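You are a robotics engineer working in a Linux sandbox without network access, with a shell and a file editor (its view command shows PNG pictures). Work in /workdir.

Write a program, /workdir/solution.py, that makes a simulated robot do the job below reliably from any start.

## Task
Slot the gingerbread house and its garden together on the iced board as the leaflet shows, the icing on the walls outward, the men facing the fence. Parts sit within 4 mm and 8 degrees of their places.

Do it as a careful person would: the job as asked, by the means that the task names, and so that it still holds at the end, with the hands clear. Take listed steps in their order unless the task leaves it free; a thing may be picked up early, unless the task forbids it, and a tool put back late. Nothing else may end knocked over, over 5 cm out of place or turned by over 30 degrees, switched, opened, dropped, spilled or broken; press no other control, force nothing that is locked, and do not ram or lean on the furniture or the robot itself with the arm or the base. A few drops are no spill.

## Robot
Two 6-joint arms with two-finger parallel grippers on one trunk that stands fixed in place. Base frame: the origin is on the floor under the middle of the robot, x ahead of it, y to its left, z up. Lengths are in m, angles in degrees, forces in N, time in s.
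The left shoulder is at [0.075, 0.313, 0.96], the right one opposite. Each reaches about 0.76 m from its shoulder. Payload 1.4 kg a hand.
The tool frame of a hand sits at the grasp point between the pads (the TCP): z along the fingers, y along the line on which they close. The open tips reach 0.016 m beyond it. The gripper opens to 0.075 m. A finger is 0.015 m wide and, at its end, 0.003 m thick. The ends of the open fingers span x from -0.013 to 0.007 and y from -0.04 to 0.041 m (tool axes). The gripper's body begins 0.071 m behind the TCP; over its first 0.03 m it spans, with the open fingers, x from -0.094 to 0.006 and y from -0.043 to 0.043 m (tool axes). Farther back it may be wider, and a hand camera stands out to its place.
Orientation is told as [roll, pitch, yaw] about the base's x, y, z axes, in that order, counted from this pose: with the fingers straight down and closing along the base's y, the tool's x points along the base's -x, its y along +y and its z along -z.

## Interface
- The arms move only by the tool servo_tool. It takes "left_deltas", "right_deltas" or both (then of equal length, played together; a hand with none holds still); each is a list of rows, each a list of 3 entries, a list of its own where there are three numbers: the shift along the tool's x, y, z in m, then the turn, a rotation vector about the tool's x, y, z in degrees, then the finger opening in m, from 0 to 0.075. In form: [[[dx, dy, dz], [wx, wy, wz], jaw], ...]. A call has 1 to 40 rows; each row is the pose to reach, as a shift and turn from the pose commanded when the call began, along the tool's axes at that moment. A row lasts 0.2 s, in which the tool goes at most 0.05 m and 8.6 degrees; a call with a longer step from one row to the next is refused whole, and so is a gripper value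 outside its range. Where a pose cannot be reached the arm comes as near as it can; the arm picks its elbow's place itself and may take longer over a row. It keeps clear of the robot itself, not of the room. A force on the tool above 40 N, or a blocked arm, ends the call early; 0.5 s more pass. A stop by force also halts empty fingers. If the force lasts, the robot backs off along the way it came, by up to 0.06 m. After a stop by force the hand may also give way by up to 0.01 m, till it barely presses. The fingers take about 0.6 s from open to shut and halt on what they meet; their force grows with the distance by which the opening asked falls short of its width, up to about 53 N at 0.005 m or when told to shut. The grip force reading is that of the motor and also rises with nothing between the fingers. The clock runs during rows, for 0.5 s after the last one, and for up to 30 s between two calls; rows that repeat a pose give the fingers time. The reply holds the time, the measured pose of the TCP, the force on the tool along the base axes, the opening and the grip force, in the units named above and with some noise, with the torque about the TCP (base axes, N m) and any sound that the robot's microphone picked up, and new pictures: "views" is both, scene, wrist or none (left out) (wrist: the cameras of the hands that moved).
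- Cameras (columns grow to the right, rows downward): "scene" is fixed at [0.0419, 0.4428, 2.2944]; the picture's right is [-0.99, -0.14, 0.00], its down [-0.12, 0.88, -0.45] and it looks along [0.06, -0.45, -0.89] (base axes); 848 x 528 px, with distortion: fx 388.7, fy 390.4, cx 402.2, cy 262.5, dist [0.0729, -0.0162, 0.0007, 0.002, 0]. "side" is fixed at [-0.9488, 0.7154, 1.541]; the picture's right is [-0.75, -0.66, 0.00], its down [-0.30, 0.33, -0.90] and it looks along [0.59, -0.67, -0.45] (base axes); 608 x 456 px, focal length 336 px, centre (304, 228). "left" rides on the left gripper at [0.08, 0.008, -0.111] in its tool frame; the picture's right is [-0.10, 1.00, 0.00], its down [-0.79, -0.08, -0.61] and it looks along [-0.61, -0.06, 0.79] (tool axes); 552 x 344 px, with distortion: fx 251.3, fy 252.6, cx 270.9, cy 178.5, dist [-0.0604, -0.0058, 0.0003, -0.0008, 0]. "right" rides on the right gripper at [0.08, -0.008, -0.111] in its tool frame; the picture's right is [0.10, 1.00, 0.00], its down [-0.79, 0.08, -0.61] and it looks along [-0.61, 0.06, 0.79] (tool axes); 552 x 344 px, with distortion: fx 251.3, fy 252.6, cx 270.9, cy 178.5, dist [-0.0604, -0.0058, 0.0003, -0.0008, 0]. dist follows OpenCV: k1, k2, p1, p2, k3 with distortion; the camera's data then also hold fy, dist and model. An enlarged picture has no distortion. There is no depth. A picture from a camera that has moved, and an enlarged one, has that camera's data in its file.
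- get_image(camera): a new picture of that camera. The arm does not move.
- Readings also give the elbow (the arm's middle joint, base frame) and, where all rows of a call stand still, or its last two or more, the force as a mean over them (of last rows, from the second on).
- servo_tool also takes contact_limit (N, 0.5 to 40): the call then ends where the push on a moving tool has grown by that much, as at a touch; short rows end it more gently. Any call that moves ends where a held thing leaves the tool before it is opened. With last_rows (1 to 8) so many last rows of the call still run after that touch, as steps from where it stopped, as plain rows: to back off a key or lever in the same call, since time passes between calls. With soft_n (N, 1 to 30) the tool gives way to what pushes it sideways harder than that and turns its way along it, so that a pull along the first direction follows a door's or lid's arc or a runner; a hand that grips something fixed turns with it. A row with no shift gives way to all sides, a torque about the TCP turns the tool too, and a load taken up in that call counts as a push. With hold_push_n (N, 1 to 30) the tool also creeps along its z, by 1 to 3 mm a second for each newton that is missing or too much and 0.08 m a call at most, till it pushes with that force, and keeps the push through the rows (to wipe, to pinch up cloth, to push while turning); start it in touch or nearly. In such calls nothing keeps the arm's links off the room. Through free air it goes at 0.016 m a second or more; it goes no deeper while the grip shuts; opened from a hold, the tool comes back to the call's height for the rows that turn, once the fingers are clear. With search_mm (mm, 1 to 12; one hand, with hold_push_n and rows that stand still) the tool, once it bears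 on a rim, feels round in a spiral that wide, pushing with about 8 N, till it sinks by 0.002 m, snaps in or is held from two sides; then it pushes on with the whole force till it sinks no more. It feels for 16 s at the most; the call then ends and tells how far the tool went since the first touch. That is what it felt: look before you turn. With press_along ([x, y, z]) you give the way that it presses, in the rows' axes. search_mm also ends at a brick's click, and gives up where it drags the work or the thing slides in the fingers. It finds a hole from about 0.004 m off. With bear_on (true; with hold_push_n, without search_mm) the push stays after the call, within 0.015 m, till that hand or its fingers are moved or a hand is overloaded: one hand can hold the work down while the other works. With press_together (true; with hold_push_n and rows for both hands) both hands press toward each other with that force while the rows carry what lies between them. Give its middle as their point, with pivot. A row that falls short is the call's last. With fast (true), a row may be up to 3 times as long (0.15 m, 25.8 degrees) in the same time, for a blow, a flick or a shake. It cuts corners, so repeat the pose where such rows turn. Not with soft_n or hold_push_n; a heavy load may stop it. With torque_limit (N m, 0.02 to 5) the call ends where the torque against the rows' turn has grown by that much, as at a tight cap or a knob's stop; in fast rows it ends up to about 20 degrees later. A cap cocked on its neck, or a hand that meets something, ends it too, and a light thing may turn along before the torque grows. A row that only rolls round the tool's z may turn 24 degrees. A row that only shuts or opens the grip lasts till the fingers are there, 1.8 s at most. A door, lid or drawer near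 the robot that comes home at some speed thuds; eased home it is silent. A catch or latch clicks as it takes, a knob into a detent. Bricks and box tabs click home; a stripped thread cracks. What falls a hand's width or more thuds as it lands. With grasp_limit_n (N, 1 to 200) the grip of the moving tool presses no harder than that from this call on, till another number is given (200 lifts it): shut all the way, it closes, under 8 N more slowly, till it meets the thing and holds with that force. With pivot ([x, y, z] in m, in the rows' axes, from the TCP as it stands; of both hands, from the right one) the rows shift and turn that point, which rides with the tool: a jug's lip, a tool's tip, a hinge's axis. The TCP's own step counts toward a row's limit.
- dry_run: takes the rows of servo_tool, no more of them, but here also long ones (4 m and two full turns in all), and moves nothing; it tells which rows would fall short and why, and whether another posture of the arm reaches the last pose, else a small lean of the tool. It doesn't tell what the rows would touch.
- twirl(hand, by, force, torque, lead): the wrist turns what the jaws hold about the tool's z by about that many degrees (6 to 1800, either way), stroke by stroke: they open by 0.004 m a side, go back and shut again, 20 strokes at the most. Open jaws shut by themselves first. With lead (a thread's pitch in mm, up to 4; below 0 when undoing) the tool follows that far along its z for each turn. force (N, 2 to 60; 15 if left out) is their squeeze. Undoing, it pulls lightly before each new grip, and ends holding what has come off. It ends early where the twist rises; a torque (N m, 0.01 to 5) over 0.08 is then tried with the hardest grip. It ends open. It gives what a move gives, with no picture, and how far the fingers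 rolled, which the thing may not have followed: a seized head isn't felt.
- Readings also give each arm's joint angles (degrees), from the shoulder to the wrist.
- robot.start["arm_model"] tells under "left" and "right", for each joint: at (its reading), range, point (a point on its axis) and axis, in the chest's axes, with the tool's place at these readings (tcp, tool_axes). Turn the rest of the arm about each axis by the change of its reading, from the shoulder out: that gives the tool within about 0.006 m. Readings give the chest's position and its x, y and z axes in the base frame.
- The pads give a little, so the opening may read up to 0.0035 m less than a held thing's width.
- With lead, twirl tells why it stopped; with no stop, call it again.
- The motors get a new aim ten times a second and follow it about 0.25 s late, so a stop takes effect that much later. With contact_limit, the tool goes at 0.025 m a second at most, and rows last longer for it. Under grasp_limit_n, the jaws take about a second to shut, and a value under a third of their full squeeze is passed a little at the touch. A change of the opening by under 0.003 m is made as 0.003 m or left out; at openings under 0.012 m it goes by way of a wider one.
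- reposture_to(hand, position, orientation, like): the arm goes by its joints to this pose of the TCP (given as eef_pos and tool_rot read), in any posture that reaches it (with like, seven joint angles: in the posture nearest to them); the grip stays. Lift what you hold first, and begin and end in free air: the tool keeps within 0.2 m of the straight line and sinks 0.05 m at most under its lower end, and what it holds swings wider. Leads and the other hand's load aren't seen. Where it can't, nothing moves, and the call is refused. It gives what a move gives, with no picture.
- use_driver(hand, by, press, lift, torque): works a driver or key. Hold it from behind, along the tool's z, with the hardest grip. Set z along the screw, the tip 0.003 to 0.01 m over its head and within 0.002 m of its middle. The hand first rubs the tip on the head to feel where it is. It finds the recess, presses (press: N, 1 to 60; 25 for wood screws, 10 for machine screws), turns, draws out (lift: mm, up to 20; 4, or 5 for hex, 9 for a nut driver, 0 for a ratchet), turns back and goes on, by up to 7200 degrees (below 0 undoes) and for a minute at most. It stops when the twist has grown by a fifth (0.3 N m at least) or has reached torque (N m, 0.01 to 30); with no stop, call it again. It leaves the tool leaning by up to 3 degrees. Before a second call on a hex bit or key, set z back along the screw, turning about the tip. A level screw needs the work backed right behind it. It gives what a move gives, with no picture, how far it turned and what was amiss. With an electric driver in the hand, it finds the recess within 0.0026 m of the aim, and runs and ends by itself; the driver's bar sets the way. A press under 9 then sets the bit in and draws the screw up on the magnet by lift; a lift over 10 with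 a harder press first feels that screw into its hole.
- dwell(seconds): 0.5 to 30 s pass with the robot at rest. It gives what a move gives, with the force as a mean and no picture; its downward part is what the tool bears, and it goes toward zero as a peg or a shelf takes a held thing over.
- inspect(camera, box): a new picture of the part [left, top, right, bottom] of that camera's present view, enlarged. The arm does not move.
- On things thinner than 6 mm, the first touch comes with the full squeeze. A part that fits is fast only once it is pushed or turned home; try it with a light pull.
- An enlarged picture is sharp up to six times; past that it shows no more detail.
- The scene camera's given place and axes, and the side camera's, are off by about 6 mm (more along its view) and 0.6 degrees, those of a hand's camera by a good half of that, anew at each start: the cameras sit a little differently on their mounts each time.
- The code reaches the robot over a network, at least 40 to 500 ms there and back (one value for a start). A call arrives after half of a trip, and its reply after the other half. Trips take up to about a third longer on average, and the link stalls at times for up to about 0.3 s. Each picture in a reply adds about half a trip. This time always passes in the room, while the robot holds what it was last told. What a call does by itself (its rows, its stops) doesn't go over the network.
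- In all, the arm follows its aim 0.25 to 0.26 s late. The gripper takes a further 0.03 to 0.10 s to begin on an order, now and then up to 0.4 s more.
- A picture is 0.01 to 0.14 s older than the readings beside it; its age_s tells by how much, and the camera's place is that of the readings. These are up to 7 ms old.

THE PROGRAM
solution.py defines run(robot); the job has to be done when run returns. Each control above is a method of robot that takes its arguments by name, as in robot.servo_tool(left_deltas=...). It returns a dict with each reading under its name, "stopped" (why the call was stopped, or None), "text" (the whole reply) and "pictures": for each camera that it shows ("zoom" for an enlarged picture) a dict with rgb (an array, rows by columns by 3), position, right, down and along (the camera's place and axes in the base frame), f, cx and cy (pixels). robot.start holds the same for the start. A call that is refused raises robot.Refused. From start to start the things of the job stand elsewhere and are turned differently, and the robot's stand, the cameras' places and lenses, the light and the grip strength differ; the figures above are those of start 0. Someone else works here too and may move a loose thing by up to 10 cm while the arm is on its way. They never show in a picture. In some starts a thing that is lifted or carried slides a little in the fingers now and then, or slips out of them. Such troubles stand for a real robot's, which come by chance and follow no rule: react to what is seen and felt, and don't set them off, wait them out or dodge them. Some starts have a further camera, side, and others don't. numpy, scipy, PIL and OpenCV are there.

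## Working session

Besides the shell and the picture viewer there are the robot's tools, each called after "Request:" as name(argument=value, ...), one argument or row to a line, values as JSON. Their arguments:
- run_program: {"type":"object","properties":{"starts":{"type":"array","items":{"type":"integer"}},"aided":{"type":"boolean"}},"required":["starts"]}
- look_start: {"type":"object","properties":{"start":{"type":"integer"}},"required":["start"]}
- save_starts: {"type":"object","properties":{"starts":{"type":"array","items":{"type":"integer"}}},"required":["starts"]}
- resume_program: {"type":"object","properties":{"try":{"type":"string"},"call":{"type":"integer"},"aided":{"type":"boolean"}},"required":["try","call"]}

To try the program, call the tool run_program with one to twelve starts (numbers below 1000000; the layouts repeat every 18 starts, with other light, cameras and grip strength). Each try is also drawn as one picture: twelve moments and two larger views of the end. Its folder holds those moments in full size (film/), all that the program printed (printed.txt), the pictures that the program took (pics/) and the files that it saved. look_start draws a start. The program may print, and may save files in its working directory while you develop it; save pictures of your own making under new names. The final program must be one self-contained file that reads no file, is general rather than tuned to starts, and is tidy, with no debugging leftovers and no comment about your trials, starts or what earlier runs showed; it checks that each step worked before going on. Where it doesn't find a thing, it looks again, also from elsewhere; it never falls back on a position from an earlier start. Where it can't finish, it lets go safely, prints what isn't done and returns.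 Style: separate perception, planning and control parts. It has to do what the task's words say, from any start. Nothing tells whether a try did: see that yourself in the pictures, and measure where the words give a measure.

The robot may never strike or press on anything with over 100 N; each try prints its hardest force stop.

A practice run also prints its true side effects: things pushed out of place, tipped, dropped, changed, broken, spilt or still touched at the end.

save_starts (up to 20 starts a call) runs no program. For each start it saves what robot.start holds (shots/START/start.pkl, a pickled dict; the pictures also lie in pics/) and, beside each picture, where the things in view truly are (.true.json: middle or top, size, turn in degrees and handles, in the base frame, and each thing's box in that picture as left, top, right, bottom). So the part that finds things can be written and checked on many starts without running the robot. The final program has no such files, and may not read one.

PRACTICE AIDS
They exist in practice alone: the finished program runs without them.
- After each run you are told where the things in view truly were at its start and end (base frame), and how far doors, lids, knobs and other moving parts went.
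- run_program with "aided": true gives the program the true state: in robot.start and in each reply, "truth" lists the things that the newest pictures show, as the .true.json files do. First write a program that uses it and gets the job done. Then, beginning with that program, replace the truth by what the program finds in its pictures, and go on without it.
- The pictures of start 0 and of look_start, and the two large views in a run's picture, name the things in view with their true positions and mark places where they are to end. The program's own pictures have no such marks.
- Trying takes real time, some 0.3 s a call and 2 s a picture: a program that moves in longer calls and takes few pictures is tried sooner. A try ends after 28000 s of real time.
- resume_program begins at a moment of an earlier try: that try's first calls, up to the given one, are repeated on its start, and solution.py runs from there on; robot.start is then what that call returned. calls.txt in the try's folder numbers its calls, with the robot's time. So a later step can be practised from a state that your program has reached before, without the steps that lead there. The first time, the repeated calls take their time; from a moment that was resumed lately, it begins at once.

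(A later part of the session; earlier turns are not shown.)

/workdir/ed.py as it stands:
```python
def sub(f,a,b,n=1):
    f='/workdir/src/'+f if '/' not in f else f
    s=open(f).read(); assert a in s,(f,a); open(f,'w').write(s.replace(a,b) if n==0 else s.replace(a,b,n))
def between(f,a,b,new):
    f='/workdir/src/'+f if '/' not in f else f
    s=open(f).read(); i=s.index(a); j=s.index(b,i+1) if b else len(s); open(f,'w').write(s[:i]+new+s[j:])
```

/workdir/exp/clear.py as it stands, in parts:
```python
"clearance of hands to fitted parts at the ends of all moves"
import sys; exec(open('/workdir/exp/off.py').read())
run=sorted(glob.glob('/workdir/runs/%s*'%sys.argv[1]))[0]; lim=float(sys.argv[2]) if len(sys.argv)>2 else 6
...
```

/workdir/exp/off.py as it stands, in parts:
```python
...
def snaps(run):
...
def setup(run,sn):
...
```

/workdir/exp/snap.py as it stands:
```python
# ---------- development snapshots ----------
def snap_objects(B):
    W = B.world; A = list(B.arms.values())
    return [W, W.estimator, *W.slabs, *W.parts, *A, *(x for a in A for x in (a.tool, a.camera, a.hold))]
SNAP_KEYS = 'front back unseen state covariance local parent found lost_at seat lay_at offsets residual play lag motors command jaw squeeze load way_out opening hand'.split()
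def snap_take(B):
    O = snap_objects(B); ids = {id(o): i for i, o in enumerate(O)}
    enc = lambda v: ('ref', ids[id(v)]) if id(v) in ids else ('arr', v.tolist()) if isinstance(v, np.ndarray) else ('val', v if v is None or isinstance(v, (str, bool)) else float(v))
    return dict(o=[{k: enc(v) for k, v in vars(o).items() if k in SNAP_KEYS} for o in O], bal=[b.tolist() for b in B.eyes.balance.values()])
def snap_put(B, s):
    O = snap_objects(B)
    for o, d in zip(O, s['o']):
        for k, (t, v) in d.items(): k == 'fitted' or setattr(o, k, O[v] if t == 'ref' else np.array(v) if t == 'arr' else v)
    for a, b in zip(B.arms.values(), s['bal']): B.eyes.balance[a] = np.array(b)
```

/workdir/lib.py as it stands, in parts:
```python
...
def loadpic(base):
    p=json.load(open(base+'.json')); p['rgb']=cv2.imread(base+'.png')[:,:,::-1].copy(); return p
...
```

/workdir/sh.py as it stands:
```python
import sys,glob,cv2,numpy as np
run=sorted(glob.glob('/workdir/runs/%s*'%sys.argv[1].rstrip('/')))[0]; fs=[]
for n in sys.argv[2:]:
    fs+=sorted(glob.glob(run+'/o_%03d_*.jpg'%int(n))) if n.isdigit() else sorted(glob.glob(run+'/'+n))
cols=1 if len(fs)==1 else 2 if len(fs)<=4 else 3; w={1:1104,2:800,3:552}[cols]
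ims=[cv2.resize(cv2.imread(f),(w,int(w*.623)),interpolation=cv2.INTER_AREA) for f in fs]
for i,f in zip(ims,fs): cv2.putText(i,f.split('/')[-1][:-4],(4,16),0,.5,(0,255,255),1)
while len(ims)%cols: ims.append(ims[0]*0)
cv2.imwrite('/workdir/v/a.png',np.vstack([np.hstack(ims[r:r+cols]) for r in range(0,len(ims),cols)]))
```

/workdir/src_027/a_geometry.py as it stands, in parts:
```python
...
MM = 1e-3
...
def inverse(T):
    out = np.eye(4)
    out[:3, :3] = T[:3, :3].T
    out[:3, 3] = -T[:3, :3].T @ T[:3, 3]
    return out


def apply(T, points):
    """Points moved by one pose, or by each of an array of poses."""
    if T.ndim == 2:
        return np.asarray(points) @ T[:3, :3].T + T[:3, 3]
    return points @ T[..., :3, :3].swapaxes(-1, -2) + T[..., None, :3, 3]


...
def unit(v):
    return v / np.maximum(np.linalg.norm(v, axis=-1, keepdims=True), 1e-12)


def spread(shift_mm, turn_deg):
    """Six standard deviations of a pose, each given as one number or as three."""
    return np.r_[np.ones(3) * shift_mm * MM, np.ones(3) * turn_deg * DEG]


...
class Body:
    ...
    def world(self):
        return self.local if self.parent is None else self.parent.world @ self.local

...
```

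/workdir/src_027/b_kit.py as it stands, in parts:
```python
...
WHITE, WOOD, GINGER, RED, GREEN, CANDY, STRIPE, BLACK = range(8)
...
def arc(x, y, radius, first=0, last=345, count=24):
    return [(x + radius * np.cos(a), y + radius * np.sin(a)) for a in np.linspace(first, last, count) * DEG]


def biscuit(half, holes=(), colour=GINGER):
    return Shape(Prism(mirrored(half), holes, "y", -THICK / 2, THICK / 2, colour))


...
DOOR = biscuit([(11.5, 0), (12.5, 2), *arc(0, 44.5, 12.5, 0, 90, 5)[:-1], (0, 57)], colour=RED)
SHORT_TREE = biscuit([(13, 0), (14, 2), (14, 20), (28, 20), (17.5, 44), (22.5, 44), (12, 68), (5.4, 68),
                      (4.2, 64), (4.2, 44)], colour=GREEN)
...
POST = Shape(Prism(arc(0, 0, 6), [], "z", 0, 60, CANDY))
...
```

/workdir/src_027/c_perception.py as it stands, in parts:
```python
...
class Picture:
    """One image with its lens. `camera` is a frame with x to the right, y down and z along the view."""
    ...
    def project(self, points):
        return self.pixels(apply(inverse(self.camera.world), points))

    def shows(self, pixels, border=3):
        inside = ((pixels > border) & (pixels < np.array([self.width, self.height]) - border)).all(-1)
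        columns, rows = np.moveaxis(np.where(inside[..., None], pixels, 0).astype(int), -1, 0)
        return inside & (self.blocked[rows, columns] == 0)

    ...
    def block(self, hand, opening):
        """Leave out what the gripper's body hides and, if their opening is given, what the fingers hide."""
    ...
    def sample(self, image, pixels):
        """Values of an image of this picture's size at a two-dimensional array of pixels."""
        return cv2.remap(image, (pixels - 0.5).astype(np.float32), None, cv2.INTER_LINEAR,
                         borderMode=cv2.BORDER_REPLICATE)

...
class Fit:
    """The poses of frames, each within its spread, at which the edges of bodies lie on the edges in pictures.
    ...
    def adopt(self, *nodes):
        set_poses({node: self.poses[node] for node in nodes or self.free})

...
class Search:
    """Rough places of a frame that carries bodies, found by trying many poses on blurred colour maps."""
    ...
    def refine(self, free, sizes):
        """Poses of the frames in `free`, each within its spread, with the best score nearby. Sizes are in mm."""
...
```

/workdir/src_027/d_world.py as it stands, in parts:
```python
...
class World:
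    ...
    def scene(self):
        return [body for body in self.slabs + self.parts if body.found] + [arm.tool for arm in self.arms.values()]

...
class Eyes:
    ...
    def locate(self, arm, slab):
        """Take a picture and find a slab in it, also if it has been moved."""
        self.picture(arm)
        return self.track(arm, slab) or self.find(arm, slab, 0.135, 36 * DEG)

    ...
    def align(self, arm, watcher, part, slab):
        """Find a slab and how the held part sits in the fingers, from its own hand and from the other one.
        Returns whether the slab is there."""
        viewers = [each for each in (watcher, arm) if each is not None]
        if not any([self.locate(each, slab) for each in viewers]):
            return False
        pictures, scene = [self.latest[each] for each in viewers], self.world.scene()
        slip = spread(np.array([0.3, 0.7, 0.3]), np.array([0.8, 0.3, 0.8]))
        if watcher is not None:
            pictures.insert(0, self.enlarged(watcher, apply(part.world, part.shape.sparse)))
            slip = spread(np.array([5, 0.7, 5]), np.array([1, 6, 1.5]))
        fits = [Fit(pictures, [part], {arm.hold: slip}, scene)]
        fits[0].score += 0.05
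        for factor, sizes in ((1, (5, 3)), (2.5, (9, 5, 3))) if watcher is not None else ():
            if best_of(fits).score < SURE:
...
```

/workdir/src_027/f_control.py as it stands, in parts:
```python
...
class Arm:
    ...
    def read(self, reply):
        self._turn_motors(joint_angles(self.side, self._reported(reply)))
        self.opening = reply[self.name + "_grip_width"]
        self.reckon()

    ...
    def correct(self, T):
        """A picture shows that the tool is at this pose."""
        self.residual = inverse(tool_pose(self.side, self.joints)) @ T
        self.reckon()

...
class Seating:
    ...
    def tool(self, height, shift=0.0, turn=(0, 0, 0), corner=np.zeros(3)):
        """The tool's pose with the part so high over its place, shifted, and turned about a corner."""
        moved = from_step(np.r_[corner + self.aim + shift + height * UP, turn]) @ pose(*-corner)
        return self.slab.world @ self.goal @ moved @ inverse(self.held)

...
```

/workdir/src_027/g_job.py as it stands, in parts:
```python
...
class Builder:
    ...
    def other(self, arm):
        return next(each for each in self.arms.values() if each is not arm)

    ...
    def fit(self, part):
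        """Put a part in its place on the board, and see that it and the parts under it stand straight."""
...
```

View /workdir/v/a.png

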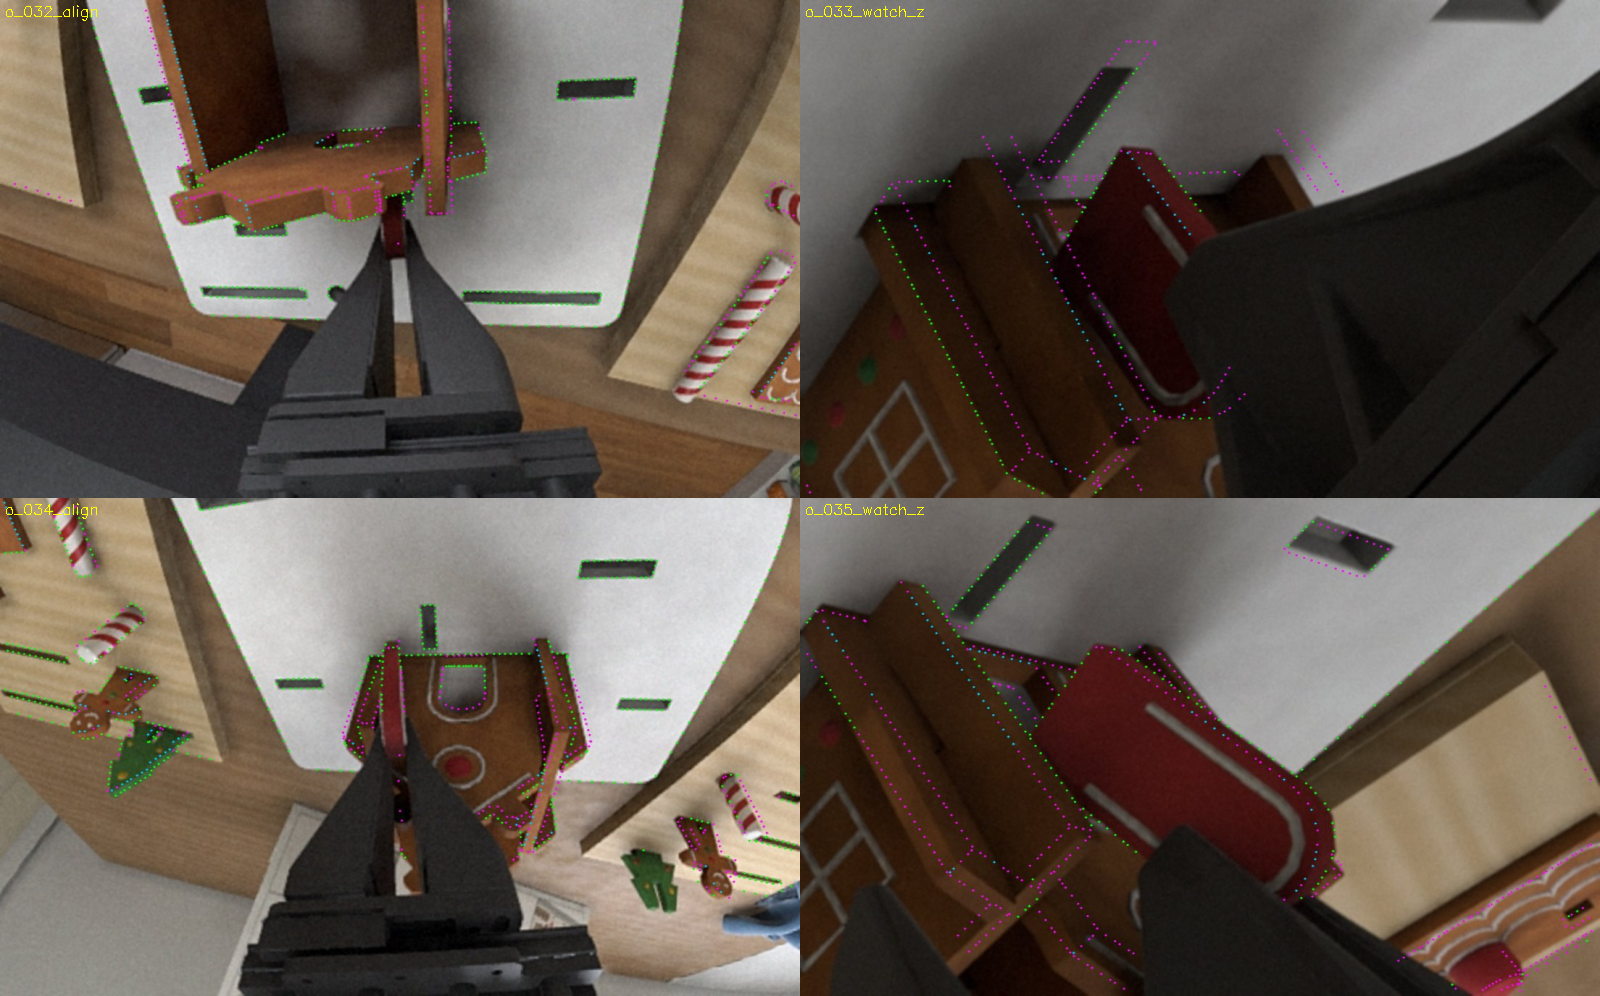

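```bash
cd /workdir
grep -n "left the tool" runs/0[12]*/log.txt | grep -v TEXT | cut -c1-150; for f in $(grep -l "left the tool" runs/0[12]*/log.txt); do echo == $f; grep -B7 "PRINT.*left the tool" $f | sed 's/  */ /g' | cut -c1-130; done 2>/dev/null | head -80
```

```text
runs/020_start14/log.txt:50:  119  PRINT window gable: the right arm stopped (stopped in row 4 (right hand): the held thing left the tool; the command
runs/022_start17/log.txt:450:  890  PRINT left fence: the left arm stopped (stopped in row 5 (left hand): the held thing left the tool; the commanded 
runs/027_start17/log.txt:268:  525  PRINT left roof: the left arm stopped (stopped in row 8 (left hand): the held thing left the tool; the commanded p
runs/027_start17/log.txt:319:  612  PRINT right roof: the right arm stopped (stopped in row 7 (right hand): the held thing left the tool; the commande
== runs/020_start14/log.txt
 99 > carry window gable board
 99 choose_grip right window gable score 12.0 lean -15 open 31 
 108 track right right rack True 0.79 0.473 -0.366 -88.9 res [0.6 1.0 -0.6 -0.3 0.2 0.0] 
 108 refit right window gable 0.64 [0.0 0.0 0.0 0.0 0.0 -0.0] #13 
 116 set_jaw 5.0 
 118 > insert right window gable board
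 118 TEXT ['stopped in row 4 (right hand): the held thing left the tool; the commanded pose is now the measured one']
 119 PRINT window gable: the right arm stopped (stopped in row 4 (right hand): the held thing left the tool; the commanded pose is
== runs/022_start17/log.txt
 871 > pick left left fence board
 871 choose_grip left left fence score 14.8 lean 0 open 31 
 878 track left left rack True 0.91 0.496 0.331 -88.2 res [-0.5 0.6 -1.0 -0.4 -0.4 -0.0] 
 878 refit_seated left left fence True 0.51 [-0.0 0.0 -0.0 -1.1 -0.0 -0.1] #75 
 886 set_jaw 4.7 
 888 > insert left left fence board
 888 TEXT ['stopped in row 5 (left hand): the held thing left the tool; the commanded pose is now the measured one']
 890 PRINT left fence: the left arm stopped (stopped in row 5 (left hand): the held thing left the tool; the commanded pose is now
== runs/026_start14/log.txt
== runs/026_start22/log.txt
== runs/026_start28/log.txt
== runs/027_start17/log.txt
 502 choose_grip left left roof score 15.0 lean 0 open 44 
 512 track left left rack True 0.95 0.501 0.331 -88.5 res [0.5 0.4 -1.4 -0.2 -0.5 0.1] 
 512 refit_loose left left roof True 1.01>1.01 0.305 0.318 105.9 z0.756 tilt 0 #42 
 522 set_jaw 19.9 
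 523 pinch 19.5 
 523 > insert left left roof board
 523 TEXT ['heard: thud', 'stopped in row 8 (left hand): the held thing left the tool; the commanded pose is now the measured one'
 525 PRINT left roof: the left arm stopped (stopped in row 8 (left hand): the held thing left the tool; the commanded pose is now 
--
 596 track right right rack True 0.97 0.509 -0.354 -88.1 res [0.7 -0.9 0.3 0.3 -0.4 -0.1] 
 596 refit_loose right right roof True 1.00>1.00 0.310 -0.391 63.7 z0.756 tilt 0 #50 
 607 set_jaw 19.9 
 608 pinch 19.5 
 608 > insert right right roof board
 610 line [269.2 -166.0 165.5 -48.0 -18.4 131.8] 
 610 TEXT ['heard: thud', 'stopped in row 7 (right hand): the held thing left the tool; the commanded pose is now the measured one
 612 PRINT right roof: the right arm stopped (stopped in row 7 (right hand): the held thing left the tool; the commanded pose is n
```

```bash
cd /workdir && for f in runs/02[0127]*/log.txt; do echo -n "$f: lifts $(grep -c ' pinch ' $f) "; grep -E "align .* hold" $f | sed -E 's/.*align (left|right) (left |right )?([a-z ]+) (board|left rack|right rack) (True|False) ([-0-9.]+) hold \[([^]]*)\].*/\3|\6|\7/' | awk -F'|' '{split($3,a," "); if (a[1]^2+a[3]^2>16 || a[5]^2>25) printf "[%s q%s x%s z%s r%s] ", $1,$2,a[1],a[3],a[5]}' | cut -c1-330; echo; done
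```

```text
runs/020_start14/log.txt: lifts 0 
runs/020_start4/log.txt: lifts 0 [left wall q0.70 x1.2 z10.5 r1.6] 

runs/020_start6/log.txt: lifts 0 
runs/020_start8/log.txt: lifts 0 [window gable q0.57 x3.1 z7.2 r3.7] [window gable q0.32 x3.1 z7.2 r3.7] 

runs/021_start1/log.txt: lifts 0 
runs/021_start10/log.txt: lifts 0 [door gable q0.77 x-2.0 z4.9 r1.4] [door gable q0.85 x-2.0 z4.9 r1.4] [door q0.32 x-4.8 z-4.0 r-2.0] [left man q0.59 x-0.8 z-5.0 r1.1] [man q0.37 x-0.8 z-5.0 r1.2] [left man q0.64 x2.4 z-5.5 r0.0] [man q0.44 x2.4 z-5.5 r0.0] [left man q0.60 x-1.3 z-5.9 r0.6] [man q0.45 x-1.3 z-5.8 r0.6] [left man q0.66 x-2.5 z-4.6 r1.4] [man q0.

runs/021_start14/log.txt: lifts 0 [ridge stick q0.50 x1.6 z4.7 r-2.8] [left man q0.50 x3.5 z7.8 r-1.4] [man q0.41 x3.5 z7.8 r-1.4] [left man q0.60 x4.4 z8.1 r-3.5] [man q0.57 x4.4 z8.1 r-3.5] [left man q0.62 x3.4 z7.6 r-3.5] [man q0.64 x3.5 z7.6 r-3.5] [left man q0.67 x3.2 z7.7 r-3.6] [man q0.68 x3.2 z7.7 r-3.6] 

runs/021_start15/log.txt: lifts 0 
runs/022_start12/log.txt: lifts 0 
runs/022_start14/log.txt: lifts 0 
runs/022_start17/log.txt: lifts 0 
runs/022_start3/log.txt: lifts 0 
runs/022_start9/log.txt: lifts 0 
runs/027_start12/log.txt: lifts 17 [left post q0.75 x0.4 z-0.9 r-6.0] [left post q0.58 x0.6 z-1.5 r-13.8] [post q-1.00 x0.6 z-1.5 r-13.8] 

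runs/027_start14/log.txt: lifts 17 [tall tree q0.70 x1.5 z6.0 r-0.3] [left post q0.70 x0.7 z-2.6 r-11.4] [left post q0.72 x3.4 z-1.8 r-22.4] [post q-1.00 x3.4 z-1.8 r-22.4] 

runs/027_start17/log.txt: lifts 25 [window gable q0.84 x1.7 z6.2 r-1.5] [window gable q0.63 x1.7 z6.2 r-1.5] [short tree q0.54 x-1.8 z-1.1 r7.9] [short tree q0.72 x-1.8 z-1.1 r7.9] [right man q0.68 x0.4 z4.8 r-1.5] [man q0.48 x0.4 z4.8 r-1.5] [right man q0.75 x-0.3 z11.8 r-6.4] [man q-1.00 x-0.3 z11.8 r-6.4] [right man q0.76 x-0.0 z14.8 r-12.2] [man q0.71 x0.0 z1

runs/027_start3/log.txt: lifts 18 
runs/027_start6/log.txt: lifts 25 
runs/027_start9/log.txt: lifts 17 [door q0.58 x5.4 z1.0 r-0.0] [tall tree q0.77 x-1.4 z4.0 r0.8] [left post q0.67 x-1.3 z0.4 r10.8] [post q0.52 x-1.3 z0.4 r10.8] 
```

```bash
cd /workdir && grep -E "align .*right man|track" runs/027_start17/log.txt | awk '$1>985 && $1<1100' | sed 's/  */ /g' | cut -c1-140; grep -hE "set_jaw (9|1[0-2])\.|pinch  (9|1[0-2])\." runs/02[127]*/log.txt | awk '{printf "%s:%s ", $2,$3}'; n=$(grep -E "align .*right man.*#.*#" runs/027_start17/log.txt | sed -E 's/.*#([0-9]+) *(\(.*)?$/\1/' | awk '{printf "o_%03d_watch_z.jpg ", $1}'); echo $n; python sh.py 027_start17 $n
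```

```text
 996 track right board True 0.86 0.344 -0.022 -75.1 res [1.4 1.8 -0.5 -0.0 0.1 0.2] 
 996 align right right man board True 0.48 hold [0.4 0.1 4.8 -0.6 -1.5 0.2] #80 
 1033 track left board True 0.87 0.344 -0.022 -75.1 res [-0.8 -2.0 -0.1 -0.3 0.2 -0.1] 
 1033 track right board True 0.91 0.344 -0.022 -75.1 res [1.0 0.0 0.1 0.1 0.0 -0.1] 
 1033 align right left right man board True 0.75 hold [-0.3 -0.1 11.8 -0.9 -6.4 -0.1] #81 #82 (1.0s)
 1042 track right board True 0.96 0.344 -0.022 -75.1 res [0.9 1.6 -0.4 -0.1 0.0 0.1] 
 1042 align right right man board True -1.00 hold [-0.3 -0.1 11.8 -0.9 -6.4 -0.1] #83 
 1073 track left board True 0.83 0.344 -0.022 -75.1 res [-0.7 -2.1 0.3 -0.5 0.2 -0.1] 
 1073 track right board True 0.90 0.344 -0.022 -75.1 res [0.4 -0.1 -1.1 0.2 -0.2 -0.1] 
 1073 align right left right man board True 0.76 hold [-0.0 -0.4 14.8 -1.2 -12.2 -0.2] #84 #85 (0.9s)
 1083 track right board True 0.90 0.344 -0.022 -75.2 res [0.9 2.5 -0.4 -0.3 0.1 0.2] 
 1083 align right right man board True 0.71 hold [0.0 -0.7 14.9 -1.3 -12.1 -0.5] #86 
pinch:11.0 pinch:11.0 pinch:11.0 pinch:11.2 pinch:11.2 pinch:11.1 pinch:10.9 pinch:10.9 pinch:11.3 pinch:10.9 pinch:11.3 pinch:10.8 pinch:11.0 pinch:11.0 pinch:11.0 pinch:11.0 pinch:11.0 pinch:11.0 pinch:10.9 pinch:11.2 pinch:10.9 o_079_watch_z.jpg o_082_watch_z.jpg o_085_watch_z.jpg
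```

View /workdir/v/a.png

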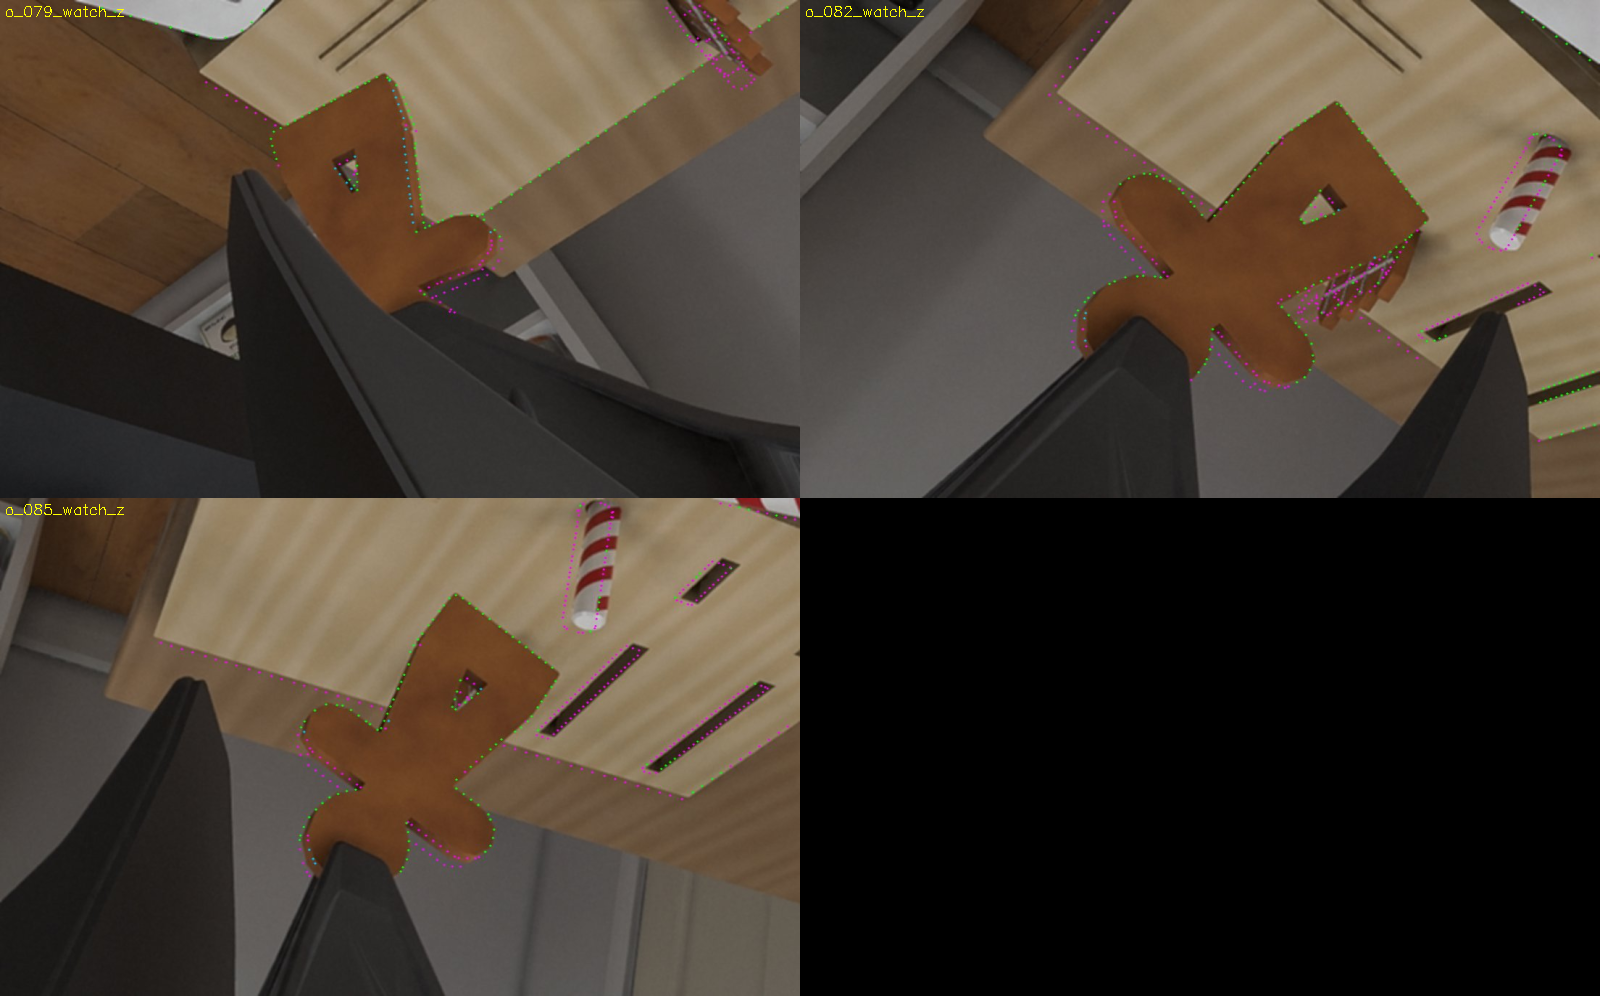

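```bash
cd /workdir && cat > exp/rect.py <<'E'
"mean rectified face view of held parts over many watcher zooms, with the model outline"
exec(open('/workdir/exp/off.py').read())
acc={}
for run in sorted(glob.glob('/workdir/runs/027_start*')):
    S=[s for s in snaps(run) if s['tag']=='pic']
    for sn in S:
        if not sn['zoom']: continue
        B,arm=setup(run,sn); holder=B.other(arm); part=holder.load
        if part is None or part.lies or part.shape is POST: continue
        pic=Picture(loadpic(sn['file']),arm.camera); pic.block(arm.tool,arm.opening); sc=B.world.scene()
        free={holder.hold:spread(np.array([5,3,5]),np.array([2,6,2]))}
        st=Search(pic,holder.hold,[part],sc).refine(free,(5,3)); fit=Fit([pic],[part],free,sc,st); fit.adopt()
        eye=apply(inverse(part.world),arm.camera.world[:3,3]); c=abs(unit(eye-part.shape.box.mean(0))[1])
        if fit.score<0.55 or c<0.45: continue
        lo,hi=part.shape.box/MM; k=5 if hi[2]<100 and hi[0]<45 else 3.5
        x,z=np.meshgrid(np.arange(lo[0]-6,hi[0]+6,1/k),np.arange(hi[2]+6,-6,-1/k))
        share=[]
        for y in (-3.5,3.5):
            P=np.stack([x,0*x+y,z],-1)*MM; px=pic.project(apply(part.world,P.reshape(-1,3))).reshape(*x.shape,2)
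            share.append((pic.sample(pic.rgb,px),pic.shows(px)))
        rgb,ok=share[int(eye[1]>0)]
        acc.setdefault(part.name.replace('left ','').replace('right ',''),[]).append((c,rgb*ok[...,None],part,k))
ims=[]
for name in ('door','man','short tree','tall tree','fence'):
    row=[]
    for c,rgb,part,k in sorted(acc[name],key=lambda a:-a[0])[:2]:
        im=np.clip(rgb*1.3,0,255).astype('u1').copy(); lo,hi=part.shape.box/MM
        pts=part.shape.points/MM; pts=pts[np.abs(pts[:,1])>3.4]
        for p in pts: cv2.circle(im,(int((p[0]-lo[0]+6)*k*16),int((hi[2]+6-p[2])*k*16)),10,(0,255,255),-1,cv2.LINE_AA,4)
        ims.append(np.pad(im,((0,500-im.shape[0]),(0,4),(0,0))))
a,b=np.hstack(ims[:6]),np.hstack(ims[6:]); w=max(a.shape[1],b.shape[1])
cv2.imwrite('/workdir/v/a.png',np.vstack([np.pad(i,((0,0),(0,w-i.shape[1]),(0,0))) for i in (a,b)])[:,:,::-1])
E
python exp/rect.py
```

```text
(no output)
```

View /workdir/v/a.png

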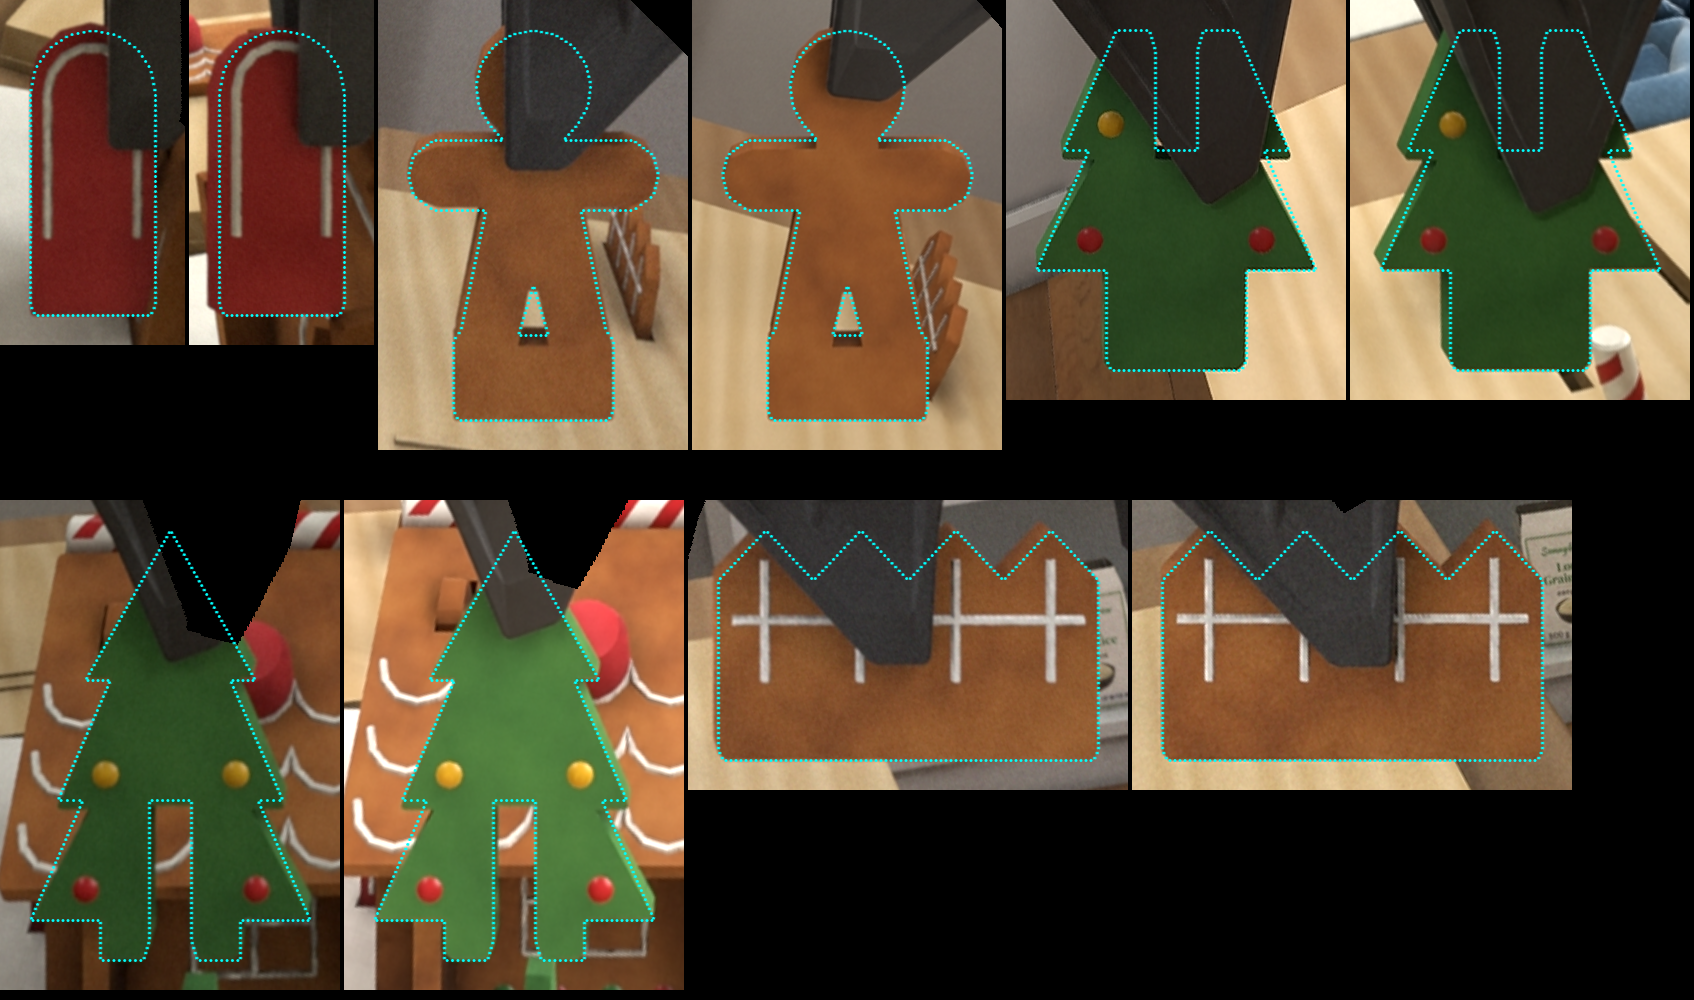

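```bash
cd /workdir && cat ed.py && cat > /tmp/e1.py <<'E'
exec(open('/workdir/ed.py').read())
K,D,P,C,G=['src/%s.py'%n for n in ('b_kit','d_world','e_planning','f_control','g_job')]
between(K,'SHORT_TREE = ','FENCE = ','''SHORT_TREE = biscuit([(13, 0), (14, 2), (14, 20), (28, 20), (17.8, 42.6), (22.8, 42.6), (12, 68), (5.4, 68),
                      (4.2, 64), (4.2, 44)], colour=GREEN)
TALL_TREE = biscuit([(4.2, 32), (4.2, 4), (5.4, 0), (14, 0), (14, 8), (28, 8), (17.8, 30.6), (22.8, 30.6),
                     (12.5, 54.6), (17, 54.6), (0, 86)], colour=GREEN)
MAN = biscuit([(15, 0), (16, 2), (16, 15), (15, 16), (9.2, 42), *arc(18.5, 48.2, 6.2, -90, 90, 5), (5.5, 54.4),
               *arc(0, 66, 11.8, -50, 90, 7)[:-1], (0, 77.8)], [[(-3, 15), (3, 15), (0, 27)]])
''')
sub(D,'''        if not any([self.locate(each, slab) for each in viewers]):
            return False
''','''        located = {each: inverse(slab.world) @ each.tool.world for each in viewers if self.locate(each, slab)}
        if not located:
            return False
        for each, T in located.items():
            each.correct(slab.world @ T)
''')
E
python /tmp/e1.py; grep -n "FENCE = " src/b_kit.py; cat exp/sim.py
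```

```text
def sub(f,a,b,n=1):
    f='/workdir/src/'+f if '/' not in f else f
    s=open(f).read(); assert a in s,(f,a); open(f,'w').write(s.replace(a,b) if n==0 else s.replace(a,b,n))
def between(f,a,b,new):
    f='/workdir/src/'+f if '/' not in f else f
    s=open(f).read(); i=s.index(a); j=s.index(b,i+1) if b else len(s); open(f,'w').write(s[:i]+new+s[j:])
62:FENCE = biscuit([(37, 0), (38, 2), (38, 36), (28.5, 46), (19, 36), (9.5, 46), (0, 36)])
"offline planning harness: perfect perception, exact motion"
import sys,os; sys.path.insert(0,'/workdir'); os.chdir('/workdir')
from lib import *
import time
np.set_printoptions(precision=1,suppress=True,linewidth=200)
def layout(n):
    T={}
    for f in glob.glob(f'shots/{n}/pics/*.true.json'):
        d=json.load(open(f)); d=d if isinstance(d,list) else d.get('things',d)
        for t in d: T[(t['name'],tuple(t['centre']))]=t
    return lambda nm:[t for (k,_),t in sorted(T.items(),key=lambda kv:-kv[0][1][1]) if k==nm]
V=int(os.environ.get('V',0)); S={}
def note(k,v,f=min): S['cur'][k]=f(S['cur'].get(k,v),v)
def follow(self,path):
    P=S['B'].planner; pts=P.hand_points(self); T=tool_pose(self.side,np.array(path))
    skip=[self.tool,self.load]+([] if S['travel'] else S['B'].world.slabs+[p for p in S['B'].world.parts if p is S.get('part') or self.load is not None])
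    r=P.room(apply(T,pts),skip).min()*1e3
    if S['travel']: note('room',r)
    note('marg',joint_margin(np.array(path)-self.offsets).min()); S['rows']+=len(path)+3
    self.motors=path[-1]-self.offsets; self.opening=self.jaw if self.jaw else self.opening; self.reckon(); return np.zeros(6)
Arm.follow=follow
def set_jaw(self,o,s=0): self.jaw=min(o,WIDE_OPEN); self.opening=self.jaw
Arm.set_jaw=set_jaw
def pinch(self,w,s=0): self.jaw=0; self.opening=w
Arm.pinch=pinch
_line=Arm.line
def line(self,*g,**k):
    r=_line(self,*g,**k); note('miss',np.linalg.norm(gap(g[-1],self.tool.world)[:3])*1e3,max); return r
Arm.line=line
def work_home(self): self.arm.line(self.tool(0)); return True
Seating.work_home=work_home
_move=Builder.move
def move(self,arm,j):
    arm.back_out(); S['travel']=True
    try: _move(self,arm,j)
    finally: S['travel']=False
Builder.move=move
for nm in('locate','align','track','picture'): setattr(Eyes,nm,lambda *a,**k:True)
Arm.rest=Eyes.examine=Eyes.refit_seated=Eyes.refit_loose=lambda *a,**k:True
_cg=Planner.choose_grip
def cg(self,arm,part,goals):
    r=_cg(self,arm,part,goals); S['part']=part
    if r: S['cur']['score']=r[0]; S['cur']['lean']=np.arcsin(r[1][2,0])/DEG; S['cur']['open']=r[3]/MM
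    return r
Planner.choose_grip=cg
_ch=Planner.choose_handle
def ch(self,slab,st):
    r=_ch(self,slab,st); S['cur'].setdefault('h',[]).append('%s(%.0f,%.0f)t%.0f %d/%d'%(r[0].name[0],*r[1][:2,3]*1e3,np.arcsin(r[1][2,0])/DEG,r[4],len(st))); return r
Planner.choose_handle=ch
_cs=Planner.choose_slant
def cs(self,st,att):
    r=_cs(self,st,att); S['cur']['slants']=len({id(_cs(self,st,k)) for k in range(8)}); T=st.slanted(r,st.part.kind.entry)
    S['cur']['smarg']=st.arm.margin(st.arm.solve(T)); S['cur']['sroom']=self.room(apply(T,self.hand_points(st.arm)),[st.part,st.slab,*self.hands,*st.part.rests_on]).min()*1e3; return r
Planner.choose_slant=cs
_w=Builder.watch
def watch(self,arm,part,later):
    w=_w(self,arm,part,later)
    if w is None: S['cur']['NOWATCH']=1; return w
    eye=w.camera.world[:3,3]; pts=apply(part.world,part.shape.sparse); lens=self.eyes.latest[w]
    S['cur']['face']=abs(unit(pts.mean(0)-eye)@arm.tool.world[:3,1])*100
    sc=[b for b in self.world.scene() if b is not part and b is not w.tool]
    S['cur']['vis']=(lens.shows(lens.project(pts))&~hidden(eye,pts,sc)).mean()*100
    return w
Builder.watch=watch
_p=Builder.persist
def persist(self,what,step,tries):
    old=S['cur']; S['cur']=c={}; t=time.process_time(); r=_p(self,what,step,1); S['cur']=old
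    bad=not r or c.get('room',9)<3 or c.get('marg',9)<2.9 or c.get('miss',0)>2 or 'NOWATCH' in c or c.get('vis',99)<40 or c.get('score',9)<3 or c.get('smarg',9)<3 or c.get('sroom',9)<1
    if c and(V or bad or 'h' in c): print('  %-13s'%what,'' if r else 'FAILED',' '.join('%s %s'%(k,v if k=='h' else '%.0f'%v) for k,v in c.items()),'%.0fs'%(time.process_time()-t))
    if not r:
        for p in self.world.parts:
            if p.name==what: p.parent,p.local,p.seat=self.world.board,p.goal,p.goal; self.arms[p.hand].load=None
    return True
Builder.persist=persist
STICKS={2:(.22,.0,60),3:(.27,-.05,100),5:(.28,-.05,80),7:(.29,-.05,120),8:(.37,0,90),16:(.28,.05,70),17:(.34,-.05,100)}
def setup(n,seed):
    class R: start=pickle.load(open(f'shots/{n}/start.pkl','rb'))
    B=S['B']=Builder(R()); W=B.world; g=layout(n); rnd=np.random.default_rng(seed*100+n); S.update(cur={},travel=False,rows=0)
    def survey():
        for arm in B.arms.values():
            arm.offsets=rnd.normal(0,2.5*DEG,6)*(seed>0); arm.reckon(); p=B.eyes.latest[arm]=Picture(R.start['pictures'][arm.name],arm.camera); p.block(arm.tool,0.075)
        for slab,nm in zip(W.slabs,('iced cake board','door gable','window gable')):
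            t=g(nm)[0]; slab.local=pose(*t['centre'][:2],W.table+slab.height,t['yaw']*DEG)
            for b in W.group(slab): b.found=True
        for p,t in zip(W.parts[5:7],g('gingerbread roof')):
            p.local=pose(*t['centre'][:2],t['centre'][2]-.0115,t['yaw']*DEG,t['tilt']*DEG); p.found=True; p.hang_on(W.support(p.world[:3,3]))
        p=W.parts[7]; p.found=True
        if n in STICKS: p.local=pose(*STICKS[n][:2],W.table+.006,STICKS[n][2]*DEG)
        else: p.parent=W.racks['right']; p.local=p.home if n not in(4,6,12) else placed(-60,-87,6,10)
        W.note_extent()
    B.survey=survey; return B
if __name__=='__main__':
    seed=int(sys.argv[2]) if len(sys.argv)>2 else 0
    for n in (range(18) if sys.argv[1]=='all' else map(int,sys.argv[1].split(','))):
        print('layout',n,flush=True); B=setup(n,seed); B.build()
```

```bash
cd /workdir && grep -E "refit_loose .* roof|PRINT .*roof" runs/027_start17/log.txt | sed 's/  */ /g' | cut -c1-110; sed -n '450,470p' runs/022_start17/log.txt | sed 's/  */ /g' | cut -c1-110 | grep -v -E 'line|choose'; ls runs/022_start17/o_07[5-9]*; ls runs/020_start14/o_01[3-6]*; python - <<'E'
import cv2,glob,numpy as np
fs=sorted(glob.glob('/workdir/runs/022_start17/o_07[6-9]*'))[:3]+sorted(glob.glob('/workdir/runs/020_start14/o_01[4-7]*'))[:3]
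ims=[cv2.resize(cv2.imread(f),(552,344),interpolation=cv2.INTER_AREA) for f in fs]
while len(ims)<6: ims.append(ims[0]*0)
cv2.imwrite('/workdir/v/a.png',np.vstack([np.hstack(ims[:3]),np.hstack(ims[3:])]))
E
```

```text
 14 refit_loose left left roof True 0.80,0.74,0.30,0.97>0.97 0.373 0.324 104.3 z0.757 tilt 0 #4 
 34 refit_loose right right roof True 0.85,0.76,0.33,1.01>1.01 0.380 -0.393 65.6 z0.757 tilt 0 #7 
 512 refit_loose left left roof True 1.01>1.01 0.305 0.318 105.9 z0.756 tilt 0 #42 
 525 PRINT left roof: the left arm stopped (stopped in row 8 (left hand): the held thing left the tool; the co
 532 refit_loose left left roof True 0.72,0.40,0.25,0.96>0.96 0.312 0.313 104.6 z0.755 tilt 0 #43 
 540 refit_loose left left roof True 1.00>1.00 0.312 0.312 104.6 z0.755 tilt 0 #45 
 596 refit_loose right right roof True 1.00>1.00 0.310 -0.391 63.7 z0.756 tilt 0 #50 
 612 PRINT right roof: the right arm stopped (stopped in row 7 (right hand): the held thing left the tool; the
 619 refit_loose right right roof True 0.68,0.53,0.31,0.95>0.95 0.318 -0.359 55.0 z0.756 tilt 0 #51 
 627 refit_loose right right roof True 1.01>1.01 0.318 -0.359 54.8 z0.756 tilt 0 #53 
 890 PRINT left fence: the left arm stopped (stopped in row 5 (left hand): the held thing left the tool; the c
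 893 set_jaw 7.8 
 893 > carry left fence board
 893 > pick left left fence board
 896 track left left rack True 0.94 0.496 0.331 -88.2 res [-0.1 -1.5 -1.6 0.0 -0.6 -0.0] 
 896 find_loose left left fence False 0.43,0.26,0.11 0.372 0.252 -58.6 z0.831 #76 (2.0s)
 902 track left left rack True 0.89 0.496 0.331 -88.2 res [0.0 -1.0 -0.6 0.0 -0.5 -0.1] 
 902 find_loose left left fence False 0.46,0.35,0.47 0.372 0.252 -58.6 z0.831 #77 (2.0s)
 907 track left board True 0.78,0.78,0.77 0.340 -0.011 -73.2 res [0.7 -1.0 -0.1 -0.4 -0.2 -0.1] (0.7s)
 907 find_loose left left fence False 0.07,0.07,0.07 0.372 0.252 -58.6 z0.831 #78 (2.0s)
 913 track left board True 0.84 0.340 -0.011 -73.2 res [0.6 -0.7 1.1 -0.4 -0.2 -0.2] 
 913 find_loose left left fence False 0.07,0.07,0.24 0.372 0.252 -58.6 z0.831 #79 (2.1s)
 913 PRINT left fence: the left fence is nowhere to be seen
 913 > carry left fence board
 913 > pick left left fence board
 918 track left left rack True 0.92 0.497 0.331 -88.2 res [1.1 -0.3 -0.6 -0.1 -0.2 0.0] 
runs/022_start17/o_075_refit.jpg
runs/022_start17/o_076_loose.jpg
runs/022_start17/o_077_loose.jpg
runs/022_start17/o_078_loose.jpg
runs/022_start17/o_079_loose.jpg
runs/020_start14/o_013_refit.jpg
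runs/020_start14/o_014_loose.jpg
runs/020_start14/o_015_loose.jpg
runs/020_start14/o_016_loose.jpg
```

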